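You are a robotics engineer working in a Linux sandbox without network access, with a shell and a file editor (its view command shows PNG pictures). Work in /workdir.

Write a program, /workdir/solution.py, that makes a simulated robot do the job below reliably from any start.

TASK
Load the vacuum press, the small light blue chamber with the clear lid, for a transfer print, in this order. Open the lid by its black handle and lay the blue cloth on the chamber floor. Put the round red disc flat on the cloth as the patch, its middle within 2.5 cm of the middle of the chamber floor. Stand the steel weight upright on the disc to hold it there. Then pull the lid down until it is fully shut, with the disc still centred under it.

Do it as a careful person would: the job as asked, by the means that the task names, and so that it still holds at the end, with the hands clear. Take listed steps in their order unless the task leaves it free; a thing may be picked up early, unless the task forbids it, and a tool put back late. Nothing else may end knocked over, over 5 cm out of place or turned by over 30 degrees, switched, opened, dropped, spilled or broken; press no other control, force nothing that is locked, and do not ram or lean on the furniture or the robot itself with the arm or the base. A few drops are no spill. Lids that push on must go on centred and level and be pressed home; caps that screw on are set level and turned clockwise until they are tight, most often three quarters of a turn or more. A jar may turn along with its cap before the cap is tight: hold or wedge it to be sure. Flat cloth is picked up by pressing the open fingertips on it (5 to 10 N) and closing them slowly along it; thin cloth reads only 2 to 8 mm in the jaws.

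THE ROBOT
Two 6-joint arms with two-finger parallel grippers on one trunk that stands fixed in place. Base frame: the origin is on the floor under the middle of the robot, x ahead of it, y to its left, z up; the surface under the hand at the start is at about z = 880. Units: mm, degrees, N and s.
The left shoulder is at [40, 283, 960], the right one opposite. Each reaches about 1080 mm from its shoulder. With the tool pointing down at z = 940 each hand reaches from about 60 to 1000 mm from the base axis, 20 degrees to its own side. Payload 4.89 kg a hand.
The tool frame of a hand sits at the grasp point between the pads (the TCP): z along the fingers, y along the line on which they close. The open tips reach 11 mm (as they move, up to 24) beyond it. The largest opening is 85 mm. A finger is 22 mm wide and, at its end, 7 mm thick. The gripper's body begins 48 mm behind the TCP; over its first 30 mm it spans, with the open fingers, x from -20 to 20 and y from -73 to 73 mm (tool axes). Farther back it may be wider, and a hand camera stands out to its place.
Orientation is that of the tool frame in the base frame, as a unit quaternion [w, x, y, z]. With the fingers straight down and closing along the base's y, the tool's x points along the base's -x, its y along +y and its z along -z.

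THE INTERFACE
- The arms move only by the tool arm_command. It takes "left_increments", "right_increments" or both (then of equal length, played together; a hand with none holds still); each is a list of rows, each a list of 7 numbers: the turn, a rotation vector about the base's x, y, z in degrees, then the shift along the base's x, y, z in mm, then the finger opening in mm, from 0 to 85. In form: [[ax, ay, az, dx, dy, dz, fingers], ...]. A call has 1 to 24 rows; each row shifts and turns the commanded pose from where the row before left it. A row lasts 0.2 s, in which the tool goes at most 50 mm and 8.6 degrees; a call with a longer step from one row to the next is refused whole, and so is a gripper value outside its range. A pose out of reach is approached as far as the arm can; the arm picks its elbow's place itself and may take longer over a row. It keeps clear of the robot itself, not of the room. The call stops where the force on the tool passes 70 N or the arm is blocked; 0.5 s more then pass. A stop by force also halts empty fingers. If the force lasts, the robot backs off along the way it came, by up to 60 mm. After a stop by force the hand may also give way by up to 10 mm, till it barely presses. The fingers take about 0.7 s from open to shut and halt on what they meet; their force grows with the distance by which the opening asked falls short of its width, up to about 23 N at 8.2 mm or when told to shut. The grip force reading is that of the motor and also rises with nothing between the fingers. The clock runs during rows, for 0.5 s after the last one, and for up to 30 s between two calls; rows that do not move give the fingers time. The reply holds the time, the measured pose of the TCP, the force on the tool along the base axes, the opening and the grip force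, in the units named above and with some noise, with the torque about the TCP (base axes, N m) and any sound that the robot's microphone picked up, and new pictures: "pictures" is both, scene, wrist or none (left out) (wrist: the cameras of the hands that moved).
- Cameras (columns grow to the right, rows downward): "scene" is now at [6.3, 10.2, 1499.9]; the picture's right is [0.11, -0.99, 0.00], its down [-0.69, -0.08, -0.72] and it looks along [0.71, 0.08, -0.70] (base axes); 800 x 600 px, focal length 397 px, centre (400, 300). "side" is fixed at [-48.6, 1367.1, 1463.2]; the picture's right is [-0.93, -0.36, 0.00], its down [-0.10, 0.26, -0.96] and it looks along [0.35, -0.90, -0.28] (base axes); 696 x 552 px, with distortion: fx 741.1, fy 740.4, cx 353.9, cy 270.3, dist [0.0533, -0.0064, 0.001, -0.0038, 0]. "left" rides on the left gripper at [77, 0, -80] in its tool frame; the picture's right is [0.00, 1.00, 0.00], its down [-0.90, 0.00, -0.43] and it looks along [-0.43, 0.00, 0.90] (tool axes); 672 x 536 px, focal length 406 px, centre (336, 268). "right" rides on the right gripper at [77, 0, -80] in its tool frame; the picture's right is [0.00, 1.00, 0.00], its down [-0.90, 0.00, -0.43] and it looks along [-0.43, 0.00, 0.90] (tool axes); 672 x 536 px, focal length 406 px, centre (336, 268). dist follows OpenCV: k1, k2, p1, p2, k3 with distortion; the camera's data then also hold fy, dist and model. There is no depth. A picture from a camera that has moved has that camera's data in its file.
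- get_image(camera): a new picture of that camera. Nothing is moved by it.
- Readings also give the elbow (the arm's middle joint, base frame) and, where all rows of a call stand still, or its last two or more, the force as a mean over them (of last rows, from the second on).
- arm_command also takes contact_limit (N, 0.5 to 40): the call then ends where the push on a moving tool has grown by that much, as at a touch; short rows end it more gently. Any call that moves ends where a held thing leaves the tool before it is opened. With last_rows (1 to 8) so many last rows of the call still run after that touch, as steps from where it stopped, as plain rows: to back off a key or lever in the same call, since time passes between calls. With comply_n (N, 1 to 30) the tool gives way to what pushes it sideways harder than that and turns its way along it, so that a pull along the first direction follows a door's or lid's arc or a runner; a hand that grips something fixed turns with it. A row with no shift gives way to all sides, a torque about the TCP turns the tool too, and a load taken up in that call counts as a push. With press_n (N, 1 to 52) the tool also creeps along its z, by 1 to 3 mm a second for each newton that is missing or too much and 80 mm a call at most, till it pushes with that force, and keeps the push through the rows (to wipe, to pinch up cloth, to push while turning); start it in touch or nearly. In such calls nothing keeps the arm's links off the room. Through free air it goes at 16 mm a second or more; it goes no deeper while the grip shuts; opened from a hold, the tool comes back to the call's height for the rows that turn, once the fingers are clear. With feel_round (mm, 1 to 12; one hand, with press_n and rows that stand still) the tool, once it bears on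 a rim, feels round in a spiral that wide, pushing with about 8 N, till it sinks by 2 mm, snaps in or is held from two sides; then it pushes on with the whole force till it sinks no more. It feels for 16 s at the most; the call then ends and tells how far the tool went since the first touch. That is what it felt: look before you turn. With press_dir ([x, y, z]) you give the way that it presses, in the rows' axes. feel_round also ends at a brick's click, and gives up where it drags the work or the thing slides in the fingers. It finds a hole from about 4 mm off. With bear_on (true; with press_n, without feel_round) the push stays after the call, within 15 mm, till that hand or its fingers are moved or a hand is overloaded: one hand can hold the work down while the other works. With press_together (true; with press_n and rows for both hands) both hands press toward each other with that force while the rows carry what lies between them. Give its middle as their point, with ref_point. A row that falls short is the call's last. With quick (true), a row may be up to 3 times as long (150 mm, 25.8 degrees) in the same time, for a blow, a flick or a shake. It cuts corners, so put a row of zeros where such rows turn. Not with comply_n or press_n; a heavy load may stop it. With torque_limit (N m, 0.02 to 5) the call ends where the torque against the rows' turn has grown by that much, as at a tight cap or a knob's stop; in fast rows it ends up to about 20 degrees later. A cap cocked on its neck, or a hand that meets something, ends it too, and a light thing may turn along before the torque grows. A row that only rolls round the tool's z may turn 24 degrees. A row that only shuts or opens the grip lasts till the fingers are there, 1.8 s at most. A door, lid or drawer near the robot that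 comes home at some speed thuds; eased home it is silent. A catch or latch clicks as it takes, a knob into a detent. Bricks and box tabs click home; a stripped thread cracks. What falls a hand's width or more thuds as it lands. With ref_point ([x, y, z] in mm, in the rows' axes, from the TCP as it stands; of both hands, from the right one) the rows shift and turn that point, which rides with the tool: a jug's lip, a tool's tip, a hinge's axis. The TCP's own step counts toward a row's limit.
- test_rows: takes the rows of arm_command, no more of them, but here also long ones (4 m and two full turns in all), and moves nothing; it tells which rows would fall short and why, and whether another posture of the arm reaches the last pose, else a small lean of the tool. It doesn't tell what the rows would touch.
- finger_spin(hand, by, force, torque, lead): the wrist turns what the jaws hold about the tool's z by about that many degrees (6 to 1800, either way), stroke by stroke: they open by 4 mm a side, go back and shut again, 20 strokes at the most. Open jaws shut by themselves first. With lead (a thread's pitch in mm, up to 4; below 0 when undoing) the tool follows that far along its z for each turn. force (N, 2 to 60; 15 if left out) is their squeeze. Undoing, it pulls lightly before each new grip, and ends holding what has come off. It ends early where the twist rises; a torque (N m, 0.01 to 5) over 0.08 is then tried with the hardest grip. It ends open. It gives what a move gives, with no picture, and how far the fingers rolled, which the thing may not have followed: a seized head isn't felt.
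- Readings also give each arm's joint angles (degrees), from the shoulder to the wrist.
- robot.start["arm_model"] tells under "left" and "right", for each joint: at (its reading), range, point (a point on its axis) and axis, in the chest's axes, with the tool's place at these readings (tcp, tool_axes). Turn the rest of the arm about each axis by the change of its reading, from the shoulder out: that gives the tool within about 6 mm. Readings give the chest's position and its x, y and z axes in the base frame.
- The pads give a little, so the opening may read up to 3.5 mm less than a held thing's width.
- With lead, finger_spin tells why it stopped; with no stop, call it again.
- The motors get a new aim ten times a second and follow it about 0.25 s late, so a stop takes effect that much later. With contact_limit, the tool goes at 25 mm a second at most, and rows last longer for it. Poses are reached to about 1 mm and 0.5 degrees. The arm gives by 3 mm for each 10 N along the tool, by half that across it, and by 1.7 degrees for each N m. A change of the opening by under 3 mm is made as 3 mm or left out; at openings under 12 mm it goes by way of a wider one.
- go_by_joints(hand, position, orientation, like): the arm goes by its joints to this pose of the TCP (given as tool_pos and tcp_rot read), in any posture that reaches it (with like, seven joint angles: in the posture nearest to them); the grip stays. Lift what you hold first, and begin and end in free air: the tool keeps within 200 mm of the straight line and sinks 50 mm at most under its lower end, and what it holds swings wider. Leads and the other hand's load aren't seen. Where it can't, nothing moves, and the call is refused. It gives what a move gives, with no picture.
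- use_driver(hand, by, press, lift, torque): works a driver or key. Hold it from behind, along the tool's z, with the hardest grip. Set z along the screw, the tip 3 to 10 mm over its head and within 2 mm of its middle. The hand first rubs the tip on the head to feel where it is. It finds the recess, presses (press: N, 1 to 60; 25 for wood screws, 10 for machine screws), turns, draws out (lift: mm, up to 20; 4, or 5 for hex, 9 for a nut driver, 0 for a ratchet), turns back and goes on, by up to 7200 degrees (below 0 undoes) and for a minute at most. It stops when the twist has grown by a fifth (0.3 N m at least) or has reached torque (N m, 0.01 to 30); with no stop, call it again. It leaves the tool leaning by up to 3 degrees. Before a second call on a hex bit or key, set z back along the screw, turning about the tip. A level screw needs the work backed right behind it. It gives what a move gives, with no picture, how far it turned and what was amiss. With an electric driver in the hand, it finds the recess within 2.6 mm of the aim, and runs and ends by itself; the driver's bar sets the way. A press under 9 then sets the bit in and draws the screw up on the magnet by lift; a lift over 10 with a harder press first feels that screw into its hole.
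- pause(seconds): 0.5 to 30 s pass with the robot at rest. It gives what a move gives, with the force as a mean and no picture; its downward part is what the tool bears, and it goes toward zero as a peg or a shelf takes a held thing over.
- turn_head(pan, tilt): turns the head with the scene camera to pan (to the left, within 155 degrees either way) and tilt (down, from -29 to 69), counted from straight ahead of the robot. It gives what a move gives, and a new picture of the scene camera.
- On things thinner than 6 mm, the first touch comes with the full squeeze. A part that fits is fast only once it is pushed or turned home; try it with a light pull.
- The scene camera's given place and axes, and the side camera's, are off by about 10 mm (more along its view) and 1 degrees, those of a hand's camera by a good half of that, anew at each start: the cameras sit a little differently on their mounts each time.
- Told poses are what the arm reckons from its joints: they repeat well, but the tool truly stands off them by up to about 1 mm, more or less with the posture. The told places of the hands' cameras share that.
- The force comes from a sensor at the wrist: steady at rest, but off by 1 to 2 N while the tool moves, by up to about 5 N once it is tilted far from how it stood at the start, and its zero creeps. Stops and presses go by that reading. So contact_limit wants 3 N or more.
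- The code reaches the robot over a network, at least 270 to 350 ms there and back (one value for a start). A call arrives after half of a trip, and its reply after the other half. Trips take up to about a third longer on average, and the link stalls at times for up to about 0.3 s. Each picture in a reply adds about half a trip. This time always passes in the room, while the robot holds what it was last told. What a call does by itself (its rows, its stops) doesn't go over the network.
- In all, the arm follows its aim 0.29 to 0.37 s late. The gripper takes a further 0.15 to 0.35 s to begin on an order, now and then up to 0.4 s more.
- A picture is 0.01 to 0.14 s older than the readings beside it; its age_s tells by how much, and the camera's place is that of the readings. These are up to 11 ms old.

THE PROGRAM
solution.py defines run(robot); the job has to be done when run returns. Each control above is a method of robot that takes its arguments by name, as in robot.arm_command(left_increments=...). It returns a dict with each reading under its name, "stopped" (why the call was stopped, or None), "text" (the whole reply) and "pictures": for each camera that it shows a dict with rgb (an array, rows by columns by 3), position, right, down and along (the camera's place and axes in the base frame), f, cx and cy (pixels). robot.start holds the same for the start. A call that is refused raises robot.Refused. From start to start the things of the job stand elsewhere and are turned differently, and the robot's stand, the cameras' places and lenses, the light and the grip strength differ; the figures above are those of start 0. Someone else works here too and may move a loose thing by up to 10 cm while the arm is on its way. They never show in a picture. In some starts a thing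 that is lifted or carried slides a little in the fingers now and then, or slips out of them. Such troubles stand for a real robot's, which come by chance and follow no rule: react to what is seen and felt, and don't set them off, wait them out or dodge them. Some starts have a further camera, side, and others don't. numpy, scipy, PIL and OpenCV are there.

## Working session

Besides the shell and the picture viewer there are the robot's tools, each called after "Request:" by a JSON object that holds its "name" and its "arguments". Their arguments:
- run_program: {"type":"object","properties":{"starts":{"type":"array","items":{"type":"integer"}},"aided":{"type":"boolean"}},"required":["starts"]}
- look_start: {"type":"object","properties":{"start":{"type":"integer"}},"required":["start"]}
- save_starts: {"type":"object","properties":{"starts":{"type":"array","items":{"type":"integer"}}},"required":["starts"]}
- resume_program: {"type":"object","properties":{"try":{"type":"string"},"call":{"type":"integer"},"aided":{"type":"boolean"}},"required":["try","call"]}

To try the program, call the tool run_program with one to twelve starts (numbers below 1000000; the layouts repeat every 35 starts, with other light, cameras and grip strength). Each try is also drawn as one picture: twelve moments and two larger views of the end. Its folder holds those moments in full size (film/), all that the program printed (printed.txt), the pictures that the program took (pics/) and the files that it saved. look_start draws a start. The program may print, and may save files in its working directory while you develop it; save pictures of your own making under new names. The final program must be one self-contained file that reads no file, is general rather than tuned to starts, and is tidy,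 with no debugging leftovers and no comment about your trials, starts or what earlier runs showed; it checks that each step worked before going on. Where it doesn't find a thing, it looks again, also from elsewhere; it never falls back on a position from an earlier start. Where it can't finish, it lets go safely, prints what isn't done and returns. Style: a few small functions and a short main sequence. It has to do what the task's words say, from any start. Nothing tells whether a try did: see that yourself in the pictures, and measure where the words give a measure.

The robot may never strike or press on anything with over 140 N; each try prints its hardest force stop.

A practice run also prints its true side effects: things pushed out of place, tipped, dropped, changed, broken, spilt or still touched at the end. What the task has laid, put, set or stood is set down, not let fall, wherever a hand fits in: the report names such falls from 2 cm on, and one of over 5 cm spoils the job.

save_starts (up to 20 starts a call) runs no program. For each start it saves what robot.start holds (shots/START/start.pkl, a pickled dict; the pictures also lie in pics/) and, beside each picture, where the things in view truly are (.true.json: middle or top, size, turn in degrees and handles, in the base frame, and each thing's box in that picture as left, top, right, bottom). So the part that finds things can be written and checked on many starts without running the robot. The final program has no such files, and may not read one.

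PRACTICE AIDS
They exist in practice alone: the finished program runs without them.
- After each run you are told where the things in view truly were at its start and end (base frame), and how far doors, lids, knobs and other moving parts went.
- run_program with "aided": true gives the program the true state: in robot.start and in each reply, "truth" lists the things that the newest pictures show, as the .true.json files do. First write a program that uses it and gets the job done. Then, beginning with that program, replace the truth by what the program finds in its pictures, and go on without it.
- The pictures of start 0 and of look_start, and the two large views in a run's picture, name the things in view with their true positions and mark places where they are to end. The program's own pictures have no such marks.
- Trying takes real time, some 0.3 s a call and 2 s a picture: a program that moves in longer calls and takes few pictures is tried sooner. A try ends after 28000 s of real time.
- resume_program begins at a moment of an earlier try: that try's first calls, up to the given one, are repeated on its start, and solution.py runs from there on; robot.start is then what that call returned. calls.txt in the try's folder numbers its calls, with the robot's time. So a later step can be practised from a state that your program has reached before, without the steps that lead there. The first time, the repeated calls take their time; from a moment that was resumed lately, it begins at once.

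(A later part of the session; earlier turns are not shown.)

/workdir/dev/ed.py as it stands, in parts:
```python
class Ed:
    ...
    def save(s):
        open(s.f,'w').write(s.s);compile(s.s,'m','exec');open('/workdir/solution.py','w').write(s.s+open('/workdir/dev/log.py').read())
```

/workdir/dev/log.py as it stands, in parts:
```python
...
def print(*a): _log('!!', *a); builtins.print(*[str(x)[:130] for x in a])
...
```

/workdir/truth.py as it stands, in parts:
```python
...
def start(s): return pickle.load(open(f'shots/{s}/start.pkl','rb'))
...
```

```bash
cd /workdir; sed -n 1,400p solution.py
```

```text
"""Loads the vacuum press: lid up, cloth in, disc on the cloth, weight on the disc, lid down.

Places are in mm in the press's frame, which is found by the cameras: its origin is the middle
of the chamber floor, x points to the hinge, y to the left and z up.
"""
from collections import namedtuple
from itertools import product
from typing import NamedTuple

import cv2
import numpy as np
from scipy import ndimage, optimize, signal
from scipy.spatial.transform import Rotation

BENCH, BENCH_EDGE = -20, -345       # z of the bench top, x of its front edge
LANE = -220                         # x of the free strip of bench in front of the equipment
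GASKET = (103, 95.5, 66.5)          # half length, half width and height of the black gasket
HINGE = np.array([113, 0, 82])
HANDLE = np.array([-198, 0, 36])    # from the hinge, with the lid shut
LID_OPEN = 84
PLAY = 22                           # how much wider than a thing the fingers open for it
NEAREST = 280                       # nearer to the robot than this, an upright hand cannot reach the bench
EQUIPMENT = np.array([              # lowest and highest corners
    [(-109, -102, -20), (-97, 102, 67)], [(92, -106, -20), (150, 106, 310)],        # front wall, raised lid
    [(-109, -102, -20), (109, -90, 67)], [(-109, 90, -20), (109, 102, 67)],         # side walls
    [(-120, -253, -20), (102, -121, 140)], [(-146, -202, -20), (-120, -172, 42)],   # pump, its switch
    [(-120, -900, -20), (300, -377, 290)], [(-165, -660, -20), (-120, -630, 210)],  # oven, its handle
    [(-96, 472, -20), (60, 680, 55)], [(-130, 545, -20), (-96, 582, 25)],           # torque checker, its switch
    [(-66, 280, 70), (-34, 600, 102)]])                                             # its arm
ALLEY = 190                         # y of the way between the press and the torque checker's arm
MIDDLE, FREE_SPOT = (0, 0), (-215, -20)
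TURNING_PLACE = (-140, 160, 300)    # where the left hand has room to turn on its side
PARKED = {'left': (-230, 220, 400), 'right': (-230, -400, 400)}


class Trouble(Exception):
    """A step did not go as it should."""


class Pose(namedtuple('Pose', 'at rot')):
    def moved(self, x=0, y=0, z=0):
        return Pose(np.add(self.at, (x, y, z)), self.rot)

    def back(self, distance):
        return self.moved(*self.rot.apply([0, 0, -distance]))


def turn(axis, degrees):
    return Rotation.from_euler(axis, degrees, degrees=True)


DOWN = turn('y', 180)               # fingers down, closing along y
ACROSS = turn('z', -90) * DOWN      # and closing along x
OVER_CHAMBER = Pose((-15, 0, 180), DOWN)


def leaning(yaw, lean):
    return turn('z', yaw) * turn('y', -lean) * DOWN


def yaw_and_lean(pose):
    return (pose.rot * DOWN.inv()).as_euler('ZYX', degrees=True)[:2] * (1, -1)


def in_lane(pose):
    return pose.moved(x=min(0, LANE - pose.at[0]))


class Thing(NamedTuple):
    """The disc or the weight: how it looks, how it is taken, and where it was seen."""
    name: str
    colour: str
    edges: list                         # height, points and normals of each, as seen from above
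    top: float
    seat: float                         # the height that it rests at in the chamber
    lift: float                         # how high it is carried; it may slide down in the fingers
    over: float                         # the height that it crosses the chamber's wall at
    width: float
    tips: float                         # how high the fingertips take it
    yaws: tuple = range(-90, 91, 15)    # how the hand may be turned
    leans: tuple = (0,)                 # and lean towards its camera
    lying: bool = False                 # the weight, on its side
    caught: bool = False                # the disc, on or against the chamber's wall
    at: np.ndarray = None
    heading: float = 0

    @property
    def hand(self):
        return 'right' if self.at[1] < -110 else 'left'


def ring(height, radius):
    normals = np.exp(1j * np.arange(0, 2 * np.pi, 0.5 / radius))
    return height, radius * normals, normals


def mirrored_lines(height, *ends):
    points = np.concatenate([np.linspace(start, end, 30) for start, end in ends])
    normals = np.repeat([1j * (end - start) / abs(end - start) for start, end in ends], 30)
    return height, np.r_[points, points.conj()], np.r_[normals, normals.conj()]


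DISC = Thing('disc', 'red', [ring(0, 25), ring(8, 25)], top=8, seat=1, lift=18, over=88, width=50, tips=1)
WEIGHT = Thing('weight', 'grey', [ring(0, 22.5), ring(38, 22.5), ring(55, 13.5)],
               top=55, seat=9, lift=30, over=106, width=45, tips=6)
LYING_WEIGHT = WEIGHT._replace(top=45, seat=4, tips=12, leans=(-15, 0, 15, 30), lying=True, edges=[
    mirrored_lines(22.5, (-17 + 22.5j, 19 + 22.5j)),                                        # sides
    mirrored_lines(41, (-17.5, -17.5 + 17j), (19, 19 + 17j)),                               # ends
    mirrored_lines(41, *[(-13 + 1j * y, 14 + 1j * y) for y in range(1, 19, 2)]),            # streaks of light
    mirrored_lines(31, (37, 37 + 11j), (31.5, 31.5 + 11j),
                   *[(22 + 1j * y, 28 + 1j * y) for y in range(1, 9, 2)])])                 # knob and neck


# ---------------------------------------------------------------- moving

class Rig:
    """The robot's hands and cameras, in the press's frame."""

    def __init__(self, robot):
        self.robot, self.reading = robot, robot.start
        self.origin, self.axes = np.array([0, 0, 880.0 - BENCH]), Rotation.identity()
        self.opening = {'left': 85, 'right': 85}
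        self.mount_error = {}
        self.lid = 0

    def shift_frame(self, place, yaw):
        self.origin = self.origin + self.axes.apply([place[0], place[1], 0])
        self.axes = self.axes * turn('z', yaw)

    def pose(self, hand):
        to_press = self.axes.inv()
        return Pose(to_press.apply(self.reading[hand + '_tool_pos'] - self.origin),
                    to_press * Rotation.from_quat(np.roll(self.reading[hand + '_tcp_rot'], -1)))

    def look(self, camera):
        picture = dict(self.robot.get_image(camera=camera)['pictures'][camera])
        to_press = self.axes.inv()
        picture['axes'] = to_press.apply([picture[k] for k in ('right', 'down', 'along')])
        picture['position'] = (to_press.apply(picture['position'] - self.origin)
                               + self.mount_error.get(camera, np.zeros(3)) @ picture['axes'])
        return picture

    def send(self, rows, **options):
        """Plays rows for one hand or both; says whether a touch that was asked for ended them."""
        increments = {hand + '_increments': np.array(rows[hand], float).tolist() for hand in rows}
        self.reading = self.robot.arm_command(**increments, **options)
        stopped = self.reading['stopped']
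        if stopped and 'as much as was asked' not in stopped:
            raise Trouble(stopped)
        return bool(stopped)

    def move(self, paths, step=40, opening=None, **options):
        """Takes each hand through its poses, in rows of at most `step` mm, or till it touches."""
        if opening is not None:
            self.opening.update(dict.fromkeys(paths, opening))
        now, rows, ends = [self.pose(hand) for hand in paths], [], []
        for goals in zip(*paths.values()):
            turns = [np.degrees((b.rot * a.rot.inv()).as_rotvec()) for a, b in zip(now, goals)]
            shifts = np.array([np.subtract(b.at, a.at) for a, b in zip(now, goals)])
            count = 1 + int(max(np.linalg.norm(turns, axis=1).max() / 7, np.linalg.norm(shifts, axis=1).max() / step))
            row = np.c_[self.axes.apply(turns) / count, self.axes.apply(shifts) / count,
                        [self.opening[hand] for hand in paths]]
            rows += [row] * count
            ends += [[pose.at for pose in now] + shifts * (n + 1) / count for n in range(count)]
            now = goals
        for call in np.array_split(range(len(rows)), (len(rows) + 23) // 24):
            if self.send(dict(zip(paths, np.swapaxes(rows, 0, 1)[:, call])), **options):
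                return True
            for hand, end in zip(paths, ends[call[-1]]):
                if np.linalg.norm(self.pose(hand).at - end) > 8:
                    raise Trouble(f'the {hand} hand fell short')
        return False

    def go(self, hand, *poses, **options):
        return self.move({hand: poses}, **options)

    def grip(self, hand, opening):
        self.opening[hand] = opening
        self.send({hand: [[0] * 6 + [opening]]})
        return self.reading[hand + '_width']

    def travel(self, hand, goal, opening=85):
        """Takes an empty hand up and out to the free lane, along it and in to its goal."""
        def way_out(pose):
            if pose.rot.apply([0, 0, 1])[2] > -0.7:
                return [Pose(TURNING_PLACE, pose.rot), Pose(TURNING_PLACE, DOWN)]
            up = pose.moved(z=max(0, 150 - pose.at[2]))
            return [up, Pose(in_lane(up).at, leaning(yaw_and_lean(up)[0], 0))]

        now = self.pose(hand)
        if np.linalg.norm(now.at - goal.at) > 10 or (goal.rot * now.rot.inv()).magnitude() > 0.1:
            self.go(hand, *way_out(now), *reversed(way_out(goal)), goal, opening=opening)

    def park(self, *hands):
        for hand in hands:
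            self.travel(hand, Pose(PARKED[hand], DOWN))

    def make_way_for(self, hand):
        self.park(*set(PARKED) - {hand})


# ---------------------------------------------------------------- seeing

def grid(centre, reach, step):
    spans = [np.arange(c - r, c + r + step / 2, step) for c, r in zip(centre, reach)]
    return np.stack(np.meshgrid(*spans, indexing='ij'), -1)


def channel(picture, colour):
    """How bright, red or blue each pixel is, whatever the exposure and the colour cast."""
    rgb = np.log(picture['rgb'].astype(np.float32) + 8)
    white = np.percentile(rgb[np.ptp(rgb, axis=2) < 0.35], 75, axis=0)
    r, g, b = np.moveaxis(np.float32(rgb - white), 2, 0)
    return {'grey': (r + g + b) / 3, 'red': np.maximum(r - np.maximum(g, b), 0.2), 'blue': b - r}[colour]


def sample(picture, image, xy, z):
    """The image's values at a 2-D array of places; nought where they are out of view."""
    rays = np.dstack([xy, np.broadcast_to(z, xy.shape[:2])]) - picture['position']
    right, down, along = np.moveaxis(rays @ picture['axes'].T, 2, 0)
    zoom = picture['f'] / np.maximum(along, 1)
    return cv2.remap(image, np.float32(picture['cx'] + zoom * right),
                     np.float32(picture['cy'] + zoom * down), cv2.INTER_LINEAR)


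def in_chamber(xy):
    return (np.abs(xy)[..., :2] < GASKET[:2]).all(axis=-1)


def ground(xy, thing):
    return np.where(in_chamber(xy), thing.seat, BENCH)


def gap(points):
    """How far each point is from the equipment."""
    return np.min([np.linalg.norm(points - np.clip(points, *corners), axis=-1) for corners in EQUIPMENT], axis=0)


def gasket_line(x=0, y=0, yaw=0, percent=0):
    along, end = np.linspace(-1, 1, 100), np.ones(100)
    line = GASKET[0] * np.r_[along, along, end, -end] + 1j * GASKET[1] * np.r_[end, -end, along, along]
    line = line * (1 + percent / 100) * np.exp(1j * np.radians(yaw))
    return np.c_[line.real + x, line.imag + y]


def see_press(picture, centre=(0, 0), reach=(190, 190), yaws=(-2, 0, 2), sizes=range(-12, 13, 2)):
    """Where the press's origin seems to be and how it is turned, by the gasket's dark frame."""
    xy = grid(centre, reach, 2)
    view = sample(picture, channel(picture, 'grey'), xy, GASKET[2])
    dark = np.minimum(cv2.morphologyEx(view, cv2.MORPH_BLACKHAT, np.ones((7, 7))), 1)
    dark = cv2.GaussianBlur(dark, (0, 0), 1)

    def match(yaw, size):
        frame = np.zeros((161, 161), np.float32)
        np.add.at(frame, tuple(np.int32(gasket_line(0, 0, yaw, size).T / 2 + 80.5)), 1 / 400)
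        score = cv2.filter2D(dark, -1, frame, borderType=cv2.BORDER_CONSTANT)
        return score.max(), *xy.reshape(-1, 2)[score.argmax()], yaw, size

    def misfit(fit):
        return -ndimage.map_coordinates(dark, (gasket_line(*fit) - xy[0, 0]).T / 2, order=1).mean()

    rough = np.array(max(match(yaw, size) for yaw in yaws for size in sizes)[1:])
    fine = optimize.minimize(misfit, rough, method='Nelder-Mead',
                             options={'initial_simplex': np.vstack([rough, rough + 2 * np.eye(4)])})
    if -fine.fun < 0.5:
        raise Trouble('the press is not in sight')
    x, y, yaw, size = fine.x
    eye = picture['position']
    return eye + ([x, y, GASKET[2]] - eye) / (1 + size / 100) - [0, 0, GASKET[2]], yaw


def sharp_edges(view, step, faint):
    """Each edge as a complex number of size 1 and twice its normal's angle; soft shadows are left out."""
    view = cv2.GaussianBlur(view, (0, 0), 0.3 + 1 / max(step, 1)) - cv2.GaussianBlur(view, (0, 0), 6 * step ** 2)
    slope = np.dstack(np.gradient(view, step)) @ [1, 1j]
    return slope ** 2 / (np.abs(slope) ** 2 + faint ** 2)


def edge_pattern(edge, heading, step, eye):
    """What sharp_edges makes of one edge of a thing; of the lowest, only the half towards the eye shows."""
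    height, points, normals = edge
    spokes, spin = grid((0, 0), (42, 42), step), np.exp(1j * np.radians(heading))
    distances = np.abs((spokes @ [1, 1j])[..., None] - points * spin)
    band = np.exp(-0.5 * (distances.min(axis=2) / 1.2) ** 2) * ((height > 0) | (spokes @ eye > 0))
    return band * (normals[distances.argmin(axis=2)] * spin) ** 2


def edge_fits(picture, form, xy, step):
    """Each heading that a form may have, and how well its edges then fit the picture at each place."""
    image, floor = channel(picture, form.colour), ground(xy, form)
    possible = (gap(np.dstack([xy, floor])) > 18) & (xy[..., 0] > BENCH_EDGE)
    for colour in {'red', 'blue'} - {form.colour}:
        possible &= sample(picture, channel(picture, colour), xy, floor + form.top) < 0.4
    faint, eye = 0.008 if form.colour == 'grey' else 0.03, picture['position'][:2] - xy.mean(axis=(0, 1))
    views = [sharp_edges(sample(picture, image, xy, floor + height), step, faint) for height, _, _ in form.edges]
    for heading in range(-180, 180, 10) if form.lying else [0]:
        patterns = [edge_pattern(edge, heading, step, eye) for edge in form.edges]
        sizes = np.abs(patterns).sum(axis=(1, 2), keepdims=True)
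        fits = possible * [signal.correlate(*pair, 'same', 'fft').real for pair in zip(views, patterns)]
        if form.lying:      # straight edges abound, so each part has to fit
            yield heading, 1.35 * np.maximum(fits / sizes, 0).prod(axis=0) ** (1 / len(fits))
        else:
            yield heading, fits.sum(axis=0) / sizes.sum()


def see(picture, forms, near=None):
    """The form of a thing that fits the picture best, with its place, or None.
    Looks all over the bench, or near a place."""
    if near is None:
        centre, reach, step, enough = (-130, 0), (240, 660), 2, 0.44
    else:
        centre, reach, step, enough = near[:2], (125, 125), 1, 0.38
    xy, best = grid(centre, reach, step), None
    for form in forms:
        for heading, fit in edge_fits(picture, form, xy, step):
            if fit.max() > enough:
                enough, place = fit.max(), xy.reshape(-1, 2)[fit.argmax()]
                best = form._replace(at=np.append(place, ground(place, form)), heading=heading)
    return best


def shows_grooves(picture, disc):
    """Whether the disc's upper face, which has two fine round grooves, is up."""
    xy = grid((0, 0), (22, 22), 0.5)
    view = sample(picture, channel(picture, 'grey'), xy + disc.at[:2], disc.at[2] + disc.top)
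    spokes = xy @ [1, 1j]
    roundness = (sharp_edges(view, 0.5, 0.005) * np.exp(-2j * np.angle(spokes))).real
    return roundness[np.abs(np.abs(spokes) - 18) < 3].mean() > 0.12


def see_cloth(picture):
    """The places on the bench that the cloth covers, or None."""
    xy = grid((-240, 0), (128, 450), 1)
    blue = sample(picture, channel(picture, 'blue'), xy, BENCH + 2) > 0.25
    bright = sample(picture, channel(picture, 'grey'), xy, BENCH + 2) > -0.9
    patches, _ = ndimage.label(ndimage.binary_opening(blue & bright, iterations=2))
    areas = np.bincount(patches.ravel(), weights=patches.ravel() > 0)
    return xy[patches == areas.argmax()] if areas.max() > 5000 else None


def see_lid(picture, about):
    """How far the lid is open, by where the near half of its black handle is on its arc."""
    angles = about + np.arange(-20, 20, 0.25)
    bars = HINGE + turn('y', angles[:, None]).apply(HANDLE)[:, None] + np.outer(np.arange(4, 45, 4), [0, 1, 0])
    across = np.cross(bars - picture['position'], [0, 1, 0])
    across /= np.linalg.norm(across, axis=2, keepdims=True)
    grey = channel(picture, 'grey')

    def darker_side(offset):
        return np.minimum(*(sample(picture, grey, p[..., :2], p[..., 2])
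                            for p in (bars - offset * across, bars + offset * across)))

    score = ndimage.gaussian_filter1d(np.clip(darker_side(9) - darker_side(3), 0, 1).mean(axis=1), 3) * (angles > -6)
    return max(0, angles[score.argmax()]) if score.max() > 0.52 else None


# ---------------------------------------------------------------- the press and its lid

def locate_press(rig):
    """Finds the press, and by it how each camera sits on its mount."""
    for pan in (15, -25, 50):
        rig.robot.turn_head(pan=pan, tilt=48)
        try:
            ahead = rig.axes.inv().apply([650, 0, 0] - rig.origin)
            rig.shift_frame(*see_press(rig.look('scene'), ahead[:2], (400, 700), range(-40, 41, 4), (-3, 0, 3)))
            break
        except Trouble:
            continue
    else:
        raise Trouble('the press is not in sight')
    rig.mount_error = {}
    rig.park('left')
    rig.travel('right', Pose((-90, 0, 220), DOWN))
    views = [('right', rig.look('right'))]
    rig.park('right')
    views.append(('scene', rig.look('scene')))
    for side in (1, -1):    # from opposite sides the mount's error cancels
        rig.go('left', Pose((-60, 0, 220), DOWN), Pose((-20, 30 * side, 200), turn('z', -90 * side) * DOWN))
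        views.append(('left', rig.look('left')))
    places, yaws = zip(*(see_press(picture) for _, picture in views))
    origin = np.mean(places[2:], axis=0) * [1, 1, 0]
    for (camera, picture), place in zip(views, places):
        rig.mount_error[camera] = picture['axes'] @ (origin - place)
    rig.shift_frame(origin, np.mean(yaws))


def at_handle(angle, lift=0, aside=0):
    """The left hand on the handle, from the side so that the wrist stays under the shelf;
    or lifted off it and drawn aside."""
    pitch = angle * 6 / 7 - 35
    holding = turn('y', pitch) * turn('x', -67) * turn('z', 90) * DOWN
    bar = Pose(HINGE + turn('y', angle).apply(HANDLE) + [0, aside - 11, 0], holding)
    rot = (turn('z', lift / 12 + aside / 8) * turn('y', pitch * (1 - lift / 80))
           * turn('x', -67 - lift / 5) * turn('z', 90) * DOWN)
    return Pose(bar.back(9).at + turn('y', pitch).apply([0, 0, lift]), rot)


def held_lid_angle(rig):
    x, _, z = rig.pose('left').back(-9).at - HINGE
    return np.degrees(np.arctan2(z, -x) - np.arctan2(HANDLE[2], -HANDLE[0]))
```

```bash
cd /workdir; sed -n 400,790p solution.py
```

```text
    return np.degrees(np.arctan2(z, -x) - np.arctan2(HANDLE[2], -HANDLE[0]))


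def check_lid(rig):
    """Looks at the handle from beside the lid and corrects the angle that it is believed to have."""
    for guess in (rig.lid, 0, 28, 56, LID_OPEN):
        rig.travel('left', at_handle(guess, 32, 150), opening=26)
        angle = see_lid(rig.look('left'), guess)
        if angle is not None:
            rig.lid = rig.lid if abs(angle - rig.lid) < 3 else angle
            return
    raise Trouble("the lid's handle is not in sight")


def swing_lid(rig, goal):
    rig.park('right')
    check_lid(rig)
    try:
        if (rig.go('left', at_handle(rig.lid, 32), step=10, opening=26, contact_limit=12)
                or rig.go('left', at_handle(rig.lid), step=5, contact_limit=12)
                or not 8 < rig.grip('left', 0) < 16):
            raise Trouble('the handle is not in the fingers')
        rig.go('left', *map(at_handle, np.linspace(rig.lid, max(goal, 3), 24)[1:]))
        pressed = goal == 0 and rig.go('left', at_handle(-3), step=1.5, contact_limit=15)
        if goal == 0 and (not pressed or held_lid_angle(rig) > 0.8):
            raise Trouble('the lid does not come down on its gasket')
    finally:
        if rig.opening['left'] == 0:
            rig.lid = max(0, held_lid_angle(rig))
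            rig.grip('left', 26)
        rig.go('left', at_handle(rig.lid, 32, max(0, rig.pose('left').at[1])), step=8)
        rig.go('left', at_handle(rig.lid, 32, 150), step=25)
    check_lid(rig)
    if abs(rig.lid - goal) > 3:
        raise Trouble(f'the lid stands at {rig.lid:.0f} degrees')


def look_inside(rig):
    rig.make_way_for('left')
    rig.travel('left', OVER_CHAMBER)
    return rig.look('left')


def survey(rig):
    """Pictures of the bench: from the head, then from the hands."""
    rig.park('right', 'left')
    for pan in (15, -25, 50):
        rig.robot.turn_head(pan=pan, tilt=48)
        yield rig.look('scene')
    yield look_inside(rig)
    for hand, x, y in (('left', LANE, 60), ('left', LANE, 300), ('left', 20, 330),
                       ('right', LANE, -200), ('right', LANE, -480)):
        rig.make_way_for(hand)
        rig.travel(hand, Pose((x, y, 260), DOWN))
        yield rig.look(hand)


# ---------------------------------------------------------------- the cloth

def find_cloth(rig):
    """Seeks the cloth on the bench, then looks at it from above."""
    for picture in survey(rig):
        cloth = see_cloth(picture)
        if cloth is not None:
            rig.make_way_for('left')
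            rig.travel('left', Pose((-260, cloth[:, 1].mean(), 280), DOWN))
            return see_cloth(rig.look('left'))
    return None


def near_corner(cloth, yaw, side):
    return cloth[np.argmax(cloth @ turn('z', yaw).apply([-1, side, 0])[:2])]


def pinch(rig, hand, pose):
    """Presses the fingertips on the cloth and closes them slowly along it."""
    rig.go(hand, pose.moved(z=10), opening=22)
    rig.go(hand, pose.moved(z=-15), step=5, contact_limit=4)
    rig.opening[hand] = 0
    rig.send({hand: [[0] * 6 + [w] for w in (22, 22, 17.6, 13.2, 8.8, 4.4, 0, 0, 0, 0)]}, press_n=7)
    if rig.reading[hand + '_width'] < 1.2:
        raise Trouble(f'the {hand} hand has not caught the cloth')


def take_cloth(rig, cloth):
    """Pinches the cloth at its near corners; the right hand leans away to make room for the left."""
    yaw = (cv2.minAreaRect(np.float32(cloth))[2] + 45) % 90 - 45
    frame = turn('z', yaw)
    corners = {side: near_corner(cloth, yaw, side) for side in (1, -1)}
    left, right = (Pose(np.append(corners[side], BENCH + 25) + frame.apply([19, inset, 0]), frame * ACROSS)
                   for side, inset in ((1, -22), (-1, 44)))
    rig.go('left', left.moved(y=130, z=200))
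    rig.travel('right', right.moved(z=40))
    cloth = see_cloth(rig.look('right'))
    if cloth is None or np.linalg.norm(near_corner(cloth, yaw, -1) - corners[-1]) > 10:
        raise Trouble('the cloth has been moved')
    pinch(rig, 'right', right)
    rig.go('right', Pose(right.at + frame.apply([0, -10, 8]), frame * turn('x', 27) * ACROSS))
    rig.go('left', left.moved(y=20, z=90), opening=22)
    pinch(rig, 'left', left)


def draw_cloth_in(rig):
    """Draws the held cloth in over the front wall, so that it lands spread, and lets go."""
    apart = np.linalg.norm((rig.pose('left').at - rig.pose('right').at)[:2]) - 3

    def carry(*places, **options):
        rig.move({hand: [Pose((x, y - 58, z), turn('y', -pitch) * turn('x', roll) * ACROSS) for x, z, pitch in places]
                  for hand, y, roll in (('left', apart, -27), ('right', 0, 0))}, **options)

    carry((-280, 70, 0), (-190, 195, 10), step=25)
    carry((-100, 180, 15), (-30, 125, 22), step=15)
    carry((20, 97, 25), (55, 84, 27), step=10)
    carry(*[(55, 84, 27)] * 4, opening=18)
    carry((35, 130, 27), (-50, 220, 20), step=20)
    rig.go('right', Pose((LANE, -250, 330), ACROSS))
    rig.go('left', OVER_CHAMBER, opening=85)


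# ---------------------------------------------------------------- the disc and the weight

def off_by(thing, place):
    return np.inf if thing is None else np.hypot(thing.at[0] - place[0], thing.at[1] - place[1])


def reach_for(thing):
    """The plainest pose to close the fingers on a thing in that leaves the hand room, and that room."""
    half = (thing.width + PLAY) / 2
    parts = [(-11, 11, half + 8, 20), (-12, 12, half + 27, -20),                        # fingers
             (-20, 20, 64 + half / 5, -48), (-40, 40, 40, -78), (-58, 100, 25, -62)]    # body, camera
    hand = np.vstack([np.mgrid[x0:x1:9j, -y:y:9j, z:z - 160:9j].reshape(3, -1).T for x0, x1, y, z in parts])
    hand = hand[(hand[:, 2] < 0) | (np.abs(hand[:, 1]) > half)]                         # less the gap between the tips
    choices = []
    for yaw, lean in product(thing.yaws, thing.leans):
        ahead = turn('z', yaw).apply([13, 0, 11 * np.sign(lean)]) * np.sin(np.radians(lean))
        tips = Pose(thing.at + ahead, leaning(yaw, lean)).moved(z=thing.tips)
        pose = tips.back(24 - thing.width ** 2 / 900)       # the tips reach further as they close
        room = gap(pose.rot.apply(hand) + pose.at).min()
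        choices.append(((room >= 3, min(room, 25) - abs(yaw) / 15 - abs(lean) / 5), pose, room))
    return max(choices, key=lambda choice: choice[0])[1:]


def find_caught_disc(rig):
    """Seeks a disc that leans or lies on the chamber's wall, where two lines of sight to its red meet."""
    rig.make_way_for('left')
    xy, eyes, rays = grid(MIDDLE, (160, 160), 2), [], []
    for y in (-50, 50):
        rig.travel('left', Pose((-30, y, 200), DOWN))
        picture = rig.look('left')
        red = xy[sample(picture, channel(picture, 'red'), xy, 40) > 0.4]
        if len(red) < 100:
            raise Trouble('the disc is not in sight')
        eyes.append(picture['position'])
        rays.append(np.append(red.mean(axis=0), 40) - picture['position'])
    x, y, z = eyes[0] + rays[0] * (eyes[1] - eyes[0])[1] / (rays[0] - rays[1])[1]
    disc, foot = DISC._replace(top=30, lift=40, over=110, caught=True), max(z - 8, ground((x, y), DISC))
    nearby = [disc._replace(at=np.array([x + dx, y + dy, foot])) for dx, dy in product((0, -5, 5), repeat=2)]
    return max(nearby, key=lambda disc: min(reach_for(disc)[1], 7))


def find(rig, *forms):
    """Seeks a thing, then looks at it from above with the hand on its side of the bench."""
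    for form in forms:
        for picture in survey(rig):
            thing = see(picture, [form])
            if thing:
                rig.make_way_for(thing.hand)
                above = Pose((min(thing.at[0] + 35, 20 if thing.hand == 'left' else -200), thing.at[1], 160), DOWN)
                rig.travel(thing.hand, OVER_CHAMBER if in_chamber(thing.at) else above)
                thing = see(rig.look(thing.hand), forms, thing.at)
            if thing:
                return thing
    if forms[0].name == 'disc':
        return find_caught_disc(rig)
    raise Trouble('the weight is not in sight')


def close_in(rig, thing):
    """Brings the hand just above a thing and aims anew where it can be told from there.
    Gives the pose to close the fingers in."""
    hand = thing.hand
    rig.make_way_for(hand)
    for _ in range(3):
        pose, room = reach_for(thing)
        if room < 3:
            raise Trouble(f'there is no room for the hand at the {thing.name}')
        rig.travel(hand, pose.back(120 - thing.tips))
        slant = -pose.rot.apply([0, 0, 1])[2]
        rig.go(hand, pose.back((thing.top + 15 - thing.tips) / slant), opening=thing.width + PLAY)
        hard_to_tell = in_chamber(thing.at) or thing.lying or thing.caught
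        seen = thing if hard_to_tell else see(rig.look(hand), [thing], thing.at)
        if off_by(seen, thing.at) < 10:
            return pose.moved(*(seen.at - thing.at)), seen
        rig.go(hand, pose.back(120 - thing.tips))
        if off_by(seen, thing.at) > 25:
            break
        thing = seen
    raise Trouble(f'the {thing.name} has been moved')


def take(rig, thing):
    """Grips a thing; gives the hand's pose and where it was taken."""
    hand = thing.hand
    pose, thing = close_in(rig, thing)
    blocked = rig.go(hand, pose, step=5, contact_limit=6)
    if blocked or abs(rig.grip(hand, 0) - thing.width + 1) > 4:
        rig.grip(hand, thing.width + PLAY)
        rig.go(hand, pose.back(120 - thing.tips))
        raise Trouble(f'the {thing.name} is not in the fingers')
    return pose, thing.at


def set_down(rig, thing, pose):
    """Lowers the held thing till it rests, lets go and draws back."""
    if not rig.go(thing.hand, pose.moved(z=-12), step=2.5, contact_limit=3):
        raise Trouble(f'the {thing.name} has not touched down')
    rig.grip(thing.hand, thing.width + 14)
    rig.go(thing.hand, rig.pose(thing.hand).back(70), step=20)


def bring_out(rig, thing):
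    """Brings a thing out from among the equipment, with a leaning hand if need be:
    the disc is slid under the fingertips, the weight is carried by its knob."""
    hand, (x, y, z) = thing.hand, thing.at
    aside = min(0, ALLEY - y) if x > -66 else 0
    out = next((to - x for to in range(int(x) - 20, LANE, -10)
                if reach_for(thing._replace(at=np.array([to, y + aside, z])))[1] > 30), LANE - x)
    if thing.name == 'disc':
        pose, _ = close_in(rig, thing._replace(width=0, tips=thing.top, leans=(0, 15, 30, 40)))
        rig.grip(hand, 0)
        rig.go(hand, pose.moved(z=-5), step=2.5, contact_limit=3)
        rig.go(hand, rig.pose(hand).moved(x=out), step=10, press_n=6, press_dir=[0, 0, -1])
        rig.go(hand, rig.pose(hand).moved(z=40))
    else:
        knob = thing._replace(width=27, tips=40, leans=(-15, 0, 15, 30))
        pose, _ = take(rig, knob)
        rig.go(hand, pose.moved(z=5), pose.moved(0, aside, 5), pose.moved(out, aside, 10), step=15)
        set_down(rig, knob, pose.moved(out, aside))


def find_in_reach(rig, *forms):
    """Finds a thing and, if it is too near the robot, the lid or other equipment, moves it clear."""
    thing = find(rig, *forms)
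    if in_chamber(thing.at) and not thing.lying:
        thing = thing._replace(leans=(0, 10, 20))
    room = reach_for(thing)[1]
    if rig.origin[0] + thing.at[0] < NEAREST:
        put(rig, thing._replace(leans=[-12]), (LANE, thing.at[1]))
    elif thing.caught or in_chamber(thing.at) and room < 3:
        put(rig, thing._replace(leans=(0, 20, 30, 40)), FREE_SPOT)
    elif thing.lying or in_chamber(thing.at) or room >= 20:
        return thing
    else:
        bring_out(rig, thing)
    return find(rig, *forms)


def put(rig, thing, goal):
    """Carries a thing, low except over the chamber's wall, and sets it down at a place;
    the lying weight is laid along the lane."""
    if thing.lying:
        thing = thing._replace(yaws=[(thing.heading + 90) % 180 - 90])
    pose, place = take(rig, thing)
    yaw, lean = yaw_and_lean(pose)

    def holding(x, y, z):
        return Pose((x, y, z) + pose.at - place, leaning(np.copysign(90, yaw) if thing.lying else 0, lean))

    lifted, target = pose.moved(z=thing.lift), holding(*goal[:2], ground(goal, thing))
    ramp = [holding(LANE, 0, BENCH + thing.lift), holding(-165, 0, thing.over)]
    descent = [holding(-58, 0, z) for z in (thing.over, thing.over, thing.seat + thing.lift)]
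    if in_chamber(place):
        way = [] if in_chamber(goal) else [pose.moved(z=thing.over - place[2]), *reversed(ramp)]
    else:
        way = [in_lane(lifted)] + (ramp + descent if in_chamber(goal) else [])
    rig.go(thing.hand, lifted, *way, target.moved(z=thing.lift), step=35)
    set_down(rig, thing, target)


def tip_over(rig, thing, start, end):
    """Rights a fallen thing on the free spot: the hand takes it leaning one way along the lane
    and sets it down leaning the other."""
    put(rig, thing, FREE_SPOT)
    thing = find(rig, thing)
    side = -1 if thing.heading > 0 else 1
    pose, _ = take(rig, thing._replace(yaws=[90], leans=[side * start]))
    tipped = Pose(pose.at, leaning(90, side * end))
    rig.go(thing.hand, pose.moved(z=35), tipped.moved(z=35))
    set_down(rig, thing, tipped)


# ---------------------------------------------------------------- the job

def open_lid(rig):
    swing_lid(rig, LID_OPEN)


def lay_cloth(rig):
    cloth = find_cloth(rig)
    if cloth is not None:
        take_cloth(rig, cloth)
        draw_cloth_in(rig)
    picture = look_inside(rig)
    if (sample(picture, channel(picture, 'blue'), grid(MIDDLE, (30, 30), 2), 2) > 0.25).mean() < 0.95:
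        raise Trouble('the cloth does not lie on the chamber floor')


def lay_disc(rig):
    disc = find_in_reach(rig, DISC)
    if not shows_grooves(rig.look(disc.hand), disc):
        tip_over(rig, disc, 40, -65)
        disc = find(rig, DISC)
    put(rig, disc, MIDDLE)
    picture = look_inside(rig)
    disc = see(picture, [DISC], MIDDLE)
    if off_by(disc, MIDDLE) > 10 or not shows_grooves(picture, disc):
        raise Trouble('the disc does not lie face up in the middle')
    return disc


def stand_weight(rig):
    disc = see(look_inside(rig), [DISC], MIDDLE)
    weight = find_in_reach(rig, WEIGHT, LYING_WEIGHT)
    if weight.lying:
        tip_over(rig, weight, 40, -40)
        weight = find(rig, WEIGHT)
    if off_by(disc, MIDDLE) > 12:       # the disc has been shifted or is covered
        if abs(weight.at[1]) < 120:
            put(rig, weight, (LANE, ALLEY))
        disc = lay_disc(rig)
        weight = find_in_reach(rig, WEIGHT)
    put(rig, weight, disc.at)
    check_stack(rig)


def shut_lid(rig):
    swing_lid(rig, 0)


def check_stack(rig):
    """The weight stands in the middle, and the disc does not show anywhere but under it."""
    picture = look_inside(rig)
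    weight, disc = see(picture, [WEIGHT, LYING_WEIGHT], MIDDLE), see(picture, [DISC], MIDDLE)
    if off_by(weight, MIDDLE) > 16 or weight.lying or disc and off_by(disc, weight.at) > 8:
        raise Trouble('the weight does not stand on the disc in the middle')


def clear_hands(rig):
    """Sets down in the lane whatever a hand still holds, and parks both hands."""
    for hand in ('right', 'left'):
        if rig.opening[hand] == 0 and rig.grip(hand, 0) > 1.2:
            x, y, z = rig.pose(hand).at
            up = rig.pose(hand).moved(z=max(30, 170 - z) if x > -170 and abs(y) < 120 else 30)
            rig.go(hand, up, in_lane(up), step=20)
            rig.go(hand, in_lane(up).moved(z=BENCH + 10 - up.at[2]), step=5, contact_limit=3)
            rig.grip(hand, 70)
    rig.park('right', 'left')


def worked(rig, step):
    try:
        step(rig)
        return True
    except (Trouble, rig.robot.Refused) as trouble:
        print(f'{step.__name__}: {trouble}')
        return False


def attempt(rig, step, tries=10):
    """Tries a step till it works, clearing the hands after each failure."""
    for _ in range(tries):
        if worked(rig, step):
            return True
        if not worked(rig, clear_hands):
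            break
    return False


def run(robot):
    rig = Rig(robot)
    steps = [locate_press, open_lid, lay_cloth, lay_disc, stand_weight, shut_lid, check_stack, clear_hands]
    while steps and attempt(rig, steps[0]):
        steps.pop(0)
    print('Not done: ' + ', '.join(step.__name__ for step in steps) if steps else 'The press is loaded and shut.')
```

```bash
cd /workdir; ls runs/047_start124/pics | grep png | tr '\n' ' '; ls runs/047_start124/film; cat dev/mkres.py; cat dev/mkres2.py; cat dev/ed.py; for f in runs/047_start124/pics/{098,101,111,116,119}_left.json; do echo $f; cat $f | tr -d ' \n'; echo; done
```

```text
000_left.png 000_right.png 000_scene.png 000_side.png 001_scene.png 002_scene.png 006_right.png 009_scene.png 012_left.png 016_left.png 022_left.png 033_left.png 037_scene.png 038_scene.png 040_left.png 044_right.png 068_left.png 070_scene.png 071_scene.png 073_right.png 077_right.png 084_scene.png 085_scene.png 087_right.png 088_right.png 091_right.png 103_left.png 104_left.png 106_scene.png 107_scene.png 109_left.png 112_left.png 117_left.png 120_scene.png 121_scene.png 123_left.png 126_left.png 138_left.png 140_scene.png 141_scene.png 143_left.png 146_left.png 155_left.png 159_left.png 161_scene.png 162_scene.png 164_left.png 174_left.png 176_scene.png 177_scene.png 179_left.png 190_scene.png 191_scene.png 193_left.png 194_left.png 205_left.png 207_scene.png 208_scene.png 210_left.png 213_left.png 222_left.png 225_left.png 235_left.png 239_left.png 00_0s.png
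01_20s.png
02_64s.png
03_113s.png
04_155s.png
05_204s.png
06_237s.png
07_314s.png
08_362s.png
09_418s.png
10_454s.png
11_517s.png
"""mkres.py RUN 'python code with rig' -> solution.py for a resume"""
import sys,re
run,code=sys.argv[1:3]
l=[x for x in open(f'/workdir/runs/{run}/log.txt') if "'scene': array" in x][-1]
o=[float(v) for v in re.findall(r'\[([^\]]*)\]',l)[0].split()];yaw=float(re.findall(r'\[([^\]]*)\]',l)[1].split()[2])
me=l[l.index('{'):].strip().replace('array','np.array')
s=open('/workdir/dev/main.py').read()+open('/workdir/dev/log.py').read()+f'''
def run(robot):
    rig = Rig(_Spy(robot)); rig.origin = np.array({o}); rig.axes = turn('z', {yaw}); rig.mount_error = {me}; rig.lid = 84
    _log('    ', rig.origin, rig.axes.as_rotvec(degrees=True), rig.mount_error)
    {code}
'''
compile(s,'s','exec');open('/workdir/solution.py','w').write(s)
"""mkres2.py RUN:CALL:firststep ... -> solution.py for several resumes"""
import sys,re
T=[]
for a in sys.argv[1:]:
    run,call,first=a.split(':')
    lines=open(f'/workdir/runs/{run}/log.txt').read().split('\n')
    l=[x for x in lines if "'scene': array" in x][-1]
    o=[float(v) for v in re.findall(r'\[([^\]]*)\]',l)[0].split()];yaw=float(re.findall(r'\[([^\]]*)\]',l)[1].split()[2])
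    me=l[l.index('{'):].strip().replace('array','np.array')
    c=[x for x in open(f'/workdir/runs/{run}/calls.txt') if re.match(rf'\s*{call}\b',x)][0];print(c[:150].strip())
    t=float(re.search(r'([\d.]+) s',c).group(1)) if re.search(r'([\d.]+) s',c) else float(re.findall(r'[\d.]+',c)[1])
    T.append(f'({t}, {o}, {yaw}, {me}, {first})');print(t)
s=open('/workdir/dev/main.py').read()+open('/workdir/dev/log.py').read()+f'''
def run(robot):
    t, o, yaw, me, first = min([{", ".join(T)}], key=lambda r: abs(r[0] - robot.start['t']))
    rig = Rig(_Spy(robot)); rig.origin = np.array(o); rig.axes = turn('z', yaw); rig.mount_error = me; rig.lid = 84
    _log('    ', rig.origin, rig.axes.as_rotvec(degrees=True), rig.mount_error); print(t, robot.start['t'])
    steps = [lay_cloth, lay_disc, stand_weight, shut_lid, check_stack, clear_hands]
    for step in steps[steps.index(first):]:
        if not attempt(rig, step, 4): break
'''
compile(s,'s','exec');open('/workdir/solution.py','w').write(s)
class Ed:
    def __init__(s,f='/workdir/dev/main.py'): s.f=f;s.s=open(f).read()
    def sub(s,a,b,new):
        i=s.s.index(a);j=s.s.index(b,i) if b else len(s.s);s.s=s.s[:i]+new+s.s[j:]
    def rep(s,a,b):
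        assert s.s.count(a)==1,(a,s.s.count(a));s.s=s.s.replace(a,b)
    def save(s):
        open(s.f,'w').write(s.s);compile(s.s,'m','exec');open('/workdir/solution.py','w').write(s.s+open('/workdir/dev/log.py').read())
runs/047_start124/pics/098_left.json

runs/047_start124/pics/101_left.json

runs/047_start124/pics/111_left.json

runs/047_start124/pics/116_left.json

runs/047_start124/pics/119_left.json
cat: runs/047_start124/pics/098_left.json: No such file or directory
cat: runs/047_start124/pics/101_left.json: No such file or directory
cat: runs/047_start124/pics/111_left.json: No such file or directory
cat: runs/047_start124/pics/116_left.json: No such file or directory
cat: runs/047_start124/pics/119_left.json: No such file or directory
```

```bash
cd /workdir; for n in 109 112 117 123 126 138; do echo $n; cat runs/047_start124/pics/${n}_left.json | tr -d ' \n' | cut -c1-400; echo; done; cat dev/log.py; python3 -c "
from PIL import Image
ims=[Image.open(f'runs/047_start124/pics/{n}.png').convert('RGB').resize((504,402)) for n in ['107_scene','109_left','112_left','117_left','121_scene','126_left']]
o=Image.new('RGB',(1512,804))
for i,m in enumerate(ims): o.paste(m,((i%3)*504,(i//3)*402))
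o.save('dev/m124.png')"
```

```text
109
{"position":[296.7,502.3,1139.9],"right":[0.0111,0.9999,0.0016],"down":[0.9011,-0.0107,0.4335],"along":[0.4335,-0.0035,-0.9012],"f":405.6,"cx":336.0,"cy":268.0,"age_s":0.101}

112
{"position":[255.3,493.1,1051.6],"right":[0.0102,0.9999,0.0016],"down":[0.9007,-0.0098,0.4342],"along":[0.4342,-0.003,-0.9008],"f":405.6,"cx":336.0,"cy":268.0,"age_s":0.101}

117
{"position":[479.0,158.2,1159.8],"right":[0.0101,0.9999,-0.0007],"down":[0.9013,-0.0087,0.4329],"along":[0.4329,-0.0049,-0.9014],"f":405.6,"cx":336.0,"cy":268.0,"age_s":0.088}

123
{"position":[253.6,415.2,1140.6],"right":[0.0101,0.9999,-0.0037],"down":[0.9019,-0.0075,0.432],"along":[0.432,-0.0077,-0.9019],"f":405.6,"cx":336.0,"cy":268.0,"age_s":0.091}

126
{"position":[213.7,406.4,1052.2],"right":[0.0188,0.9998,0.0047],"down":[0.9029,-0.0189,0.4292],"along":[0.4292,-0.0039,-0.9031],"f":405.6,"cx":336.0,"cy":268.0,"age_s":0.087}

138
{"position":[479.6,158.4,1159.8],"right":[0.0101,0.9999,-0.0022],"down":[0.9027,-0.0081,0.4302],"along":[0.4301,-0.0064,-0.9027],"f":405.6,"cx":336.0,"cy":268.0,"age_s":0.102}



# ---- dev logging
import pickle, builtins, sys
np.set_printoptions(precision=1, suppress=True, linewidth=220)
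_G = globals()
_rig = [None]
_f = open('log.txt', 'w')
def _log(*a): builtins.print(*a, file=_f, flush=True)
def print(*a): _log('!!', *a); builtins.print(*[str(x)[:130] for x in a])
_last = {}
def _truth(r):
    rig = _rig[0]; out = []
    for t in r.get('truth', []):
        n = t['name']; o = None
        P = lambda p: rig.axes.inv().apply(np.array(p, float) - rig.origin)
        if n == 'vacuum chamber floor': o = f"F{P(t['top'])}"
        if n == 'vacuum chamber lid': o = f"lid {t['now']}"
        if n == 'metal disc': o = f"D{P(t['centre'])} t{t['tilt']}"
        if n == 'test weight': o = f"W{P(t['centre'])} t{t['tilt']}"
        if n == 'lens cloth': o = f"C{P(t['centre'])} {P(t['own_corners']).round().astype(int).tolist()} top{t['top_z']-900} o{t['lies_open']}"
        if o and _last.get(n) != o: out.append(o); _last[n] = o
    return ' '.join(out)
class _Spy:
    def __init__(s, robot): s._r = robot; s.n = 0
    def __getattr__(s, k):
        f = getattr(s._r, k)
        if k not in ('arm_command', 'get_image', 'turn_head', 'pause'): return f
        def g(**kw):
            r = f(**kw); s.n += 1; rig = _rig[0]
            if k == 'arm_command':
                for h in ('left', 'right'):
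                    if h + '_increments' in kw:
                        p = rig.axes.inv().apply(np.array(r[h + '_tool_pos']) - rig.origin)
                        o = ' '.join(f'{a[:5]}={b}' for a, b in kw.items() if 'incr' not in a)
                        st = r['stopped'] or ''
                        _log(f"  #{s.n} t{r['t']:.0f} {h[0]} n{len(kw[h + '_increments'])} {p} F{np.array(r[h + '_contact_force'])} w{r[h + '_width']}/{r[h + '_finger_force']} J{np.array(r[h + '_joint angles']).round().astype(int)[[0, 1, 3, 4, 5, 6]]} {o} {'TOUCH' if 'as much' in st else st[:100]}",
                              [l for l in r['text'].split('\n') if 'sound' in l or 'short' in l or 'heard' in l] or '')
            elif k == 'get_image': _log(f"  #{s.n} img {kw['camera']}", _truth(r)); _rig[0].truth = r.get('truth')
            return r
        return g
_STEPS = 'locate_press open_lid lay_cloth lay_disc stand_weight shut_lid bring_out tip_over clear_hands check_stack'.split()
_best = {}
_ef = edge_fits
def edge_fits(picture, form, xy, step):
    for h, fit in _ef(picture, form, xy, step):
        k = 'L' if form.lying else form.name[0]; _best[k] = max(_best.get(k, 0), round(float(fit.max()), 2)); yield h, fit
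def _wrap(name):
    f = _G[name]
    def g(*a, **k):
        if name in _STEPS: _log('==', name)
        if name == 'see': _best.clear()
        r = f(*a, **k)
        if name.startswith('see') or name in ('near_corner', 'shows_grooves', 'held_lid_angle'): _log('    ', name, (r.name, r.lying, r.at, r.heading) if name == 'see' and r else (len(r), r.mean(0)) if name == 'see_cloth' and r is not None else r, dict(_best) if name == 'see' else '')
        if name == 'reach_for' and sys._getframe(1).f_code.co_name == 'close_in': _log('     reach', r[0].at, (r[0].rot * DOWN.inv()).as_euler('ZYX', degrees=True)[:2].round(), round(r[1]))
        if name == 'locate_press': _log('    ', a[0].origin, a[0].axes.as_rotvec(degrees=True), a[0].mount_error)
        return r
    g.__name__ = name; _G[name] = g
for _n in _STEPS + 'see_press see see_cloth shows_grooves see_lid near_corner held_lid_angle reach_for'.split():
    if _n in _G: _wrap(_n)
_init = Rig.__init__
def _i(self, robot): _init(self, robot); _rig[0] = self
Rig.__init__ = _i
_look = Rig.look
def _l(self, camera):
    p = _look(self, camera)
    pickle.dump({**{k: p[k] for k in ('position', 'axes', 'f', 'cx', 'cy')}, 'png': cv2.imencode('.png', p['rgb'][..., ::-1])[1], 'cam': camera, 'truth': self.truth, 'origin': self.origin}, open(f'look_{self.robot.n:03d}.pkl', 'wb'))
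    return p
Rig.look = _l
_run = run
def run(robot): _run(_Spy(robot))
```

View /workdir/dev/m124.png

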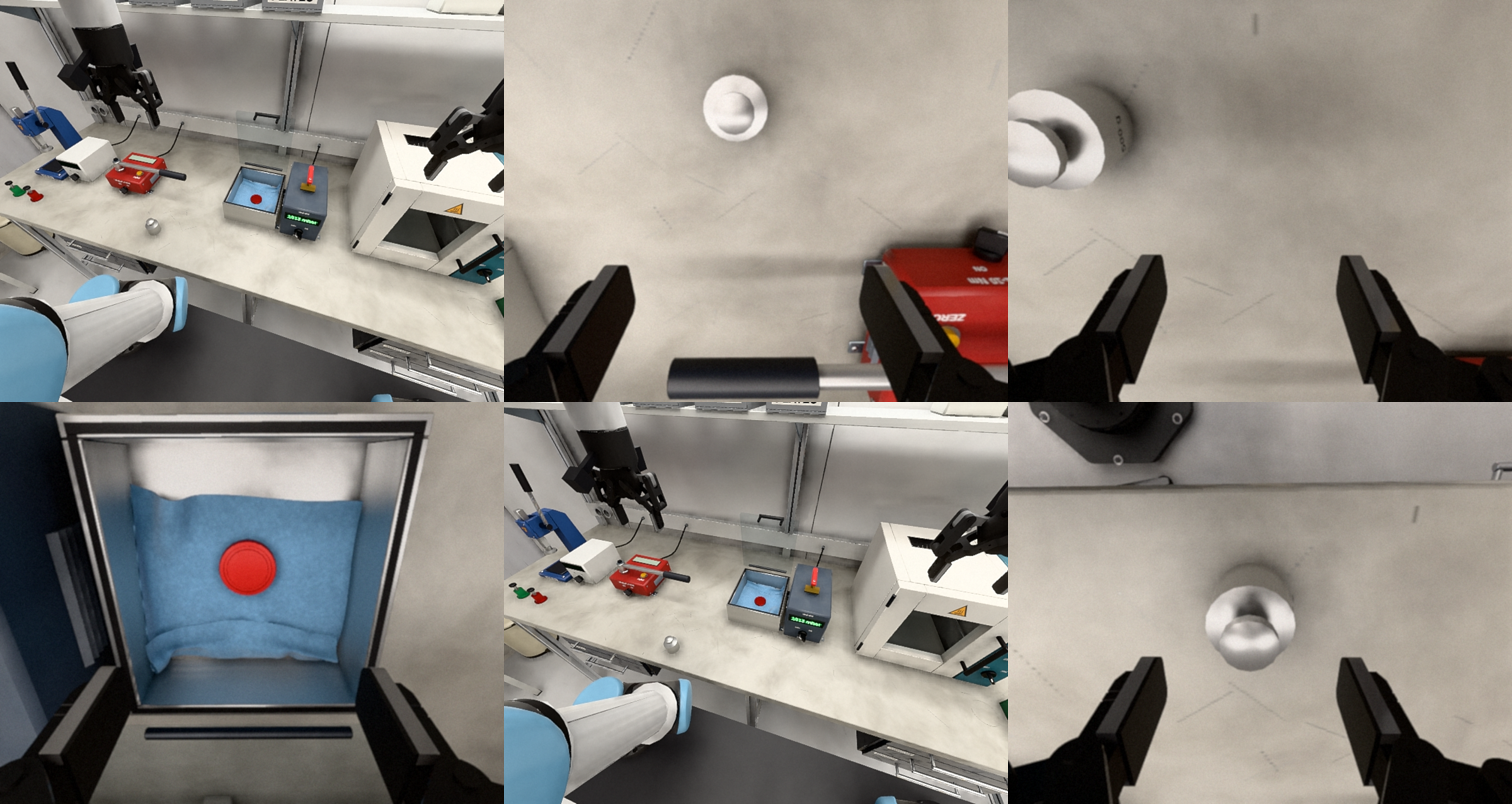

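```bash
cd /workdir; cat > solution.py <<'E'
import numpy as np
def run(robot):
    r = robot.start
    def show(r): print(r['t'], r['left_tool_pos'], r['left_tcp_rot'], r['left_contact_force'], r['left_width'], r['left_joint angles'], r['left_elbow'], r.get('stopped'))
    show(r)
    p = np.array(r['left_tool_pos'])
    d = np.array([348 - p[0], 157 - p[1], 0]) / 8
    rows = [[0,0,0,0,0,30,0],[0,0,0,0,0,0,0]] + [[0,0,0,*d,0]] * 8
    print(robot.test_rows(left_increments=rows)['text'])
    r = robot.arm_command(left_increments=rows, pictures='both'); show(r); print(r['text'])
    robot.get_image(camera='side') if 'side' in robot.start['pictures'] else None
E
```

```text
(no output)
```

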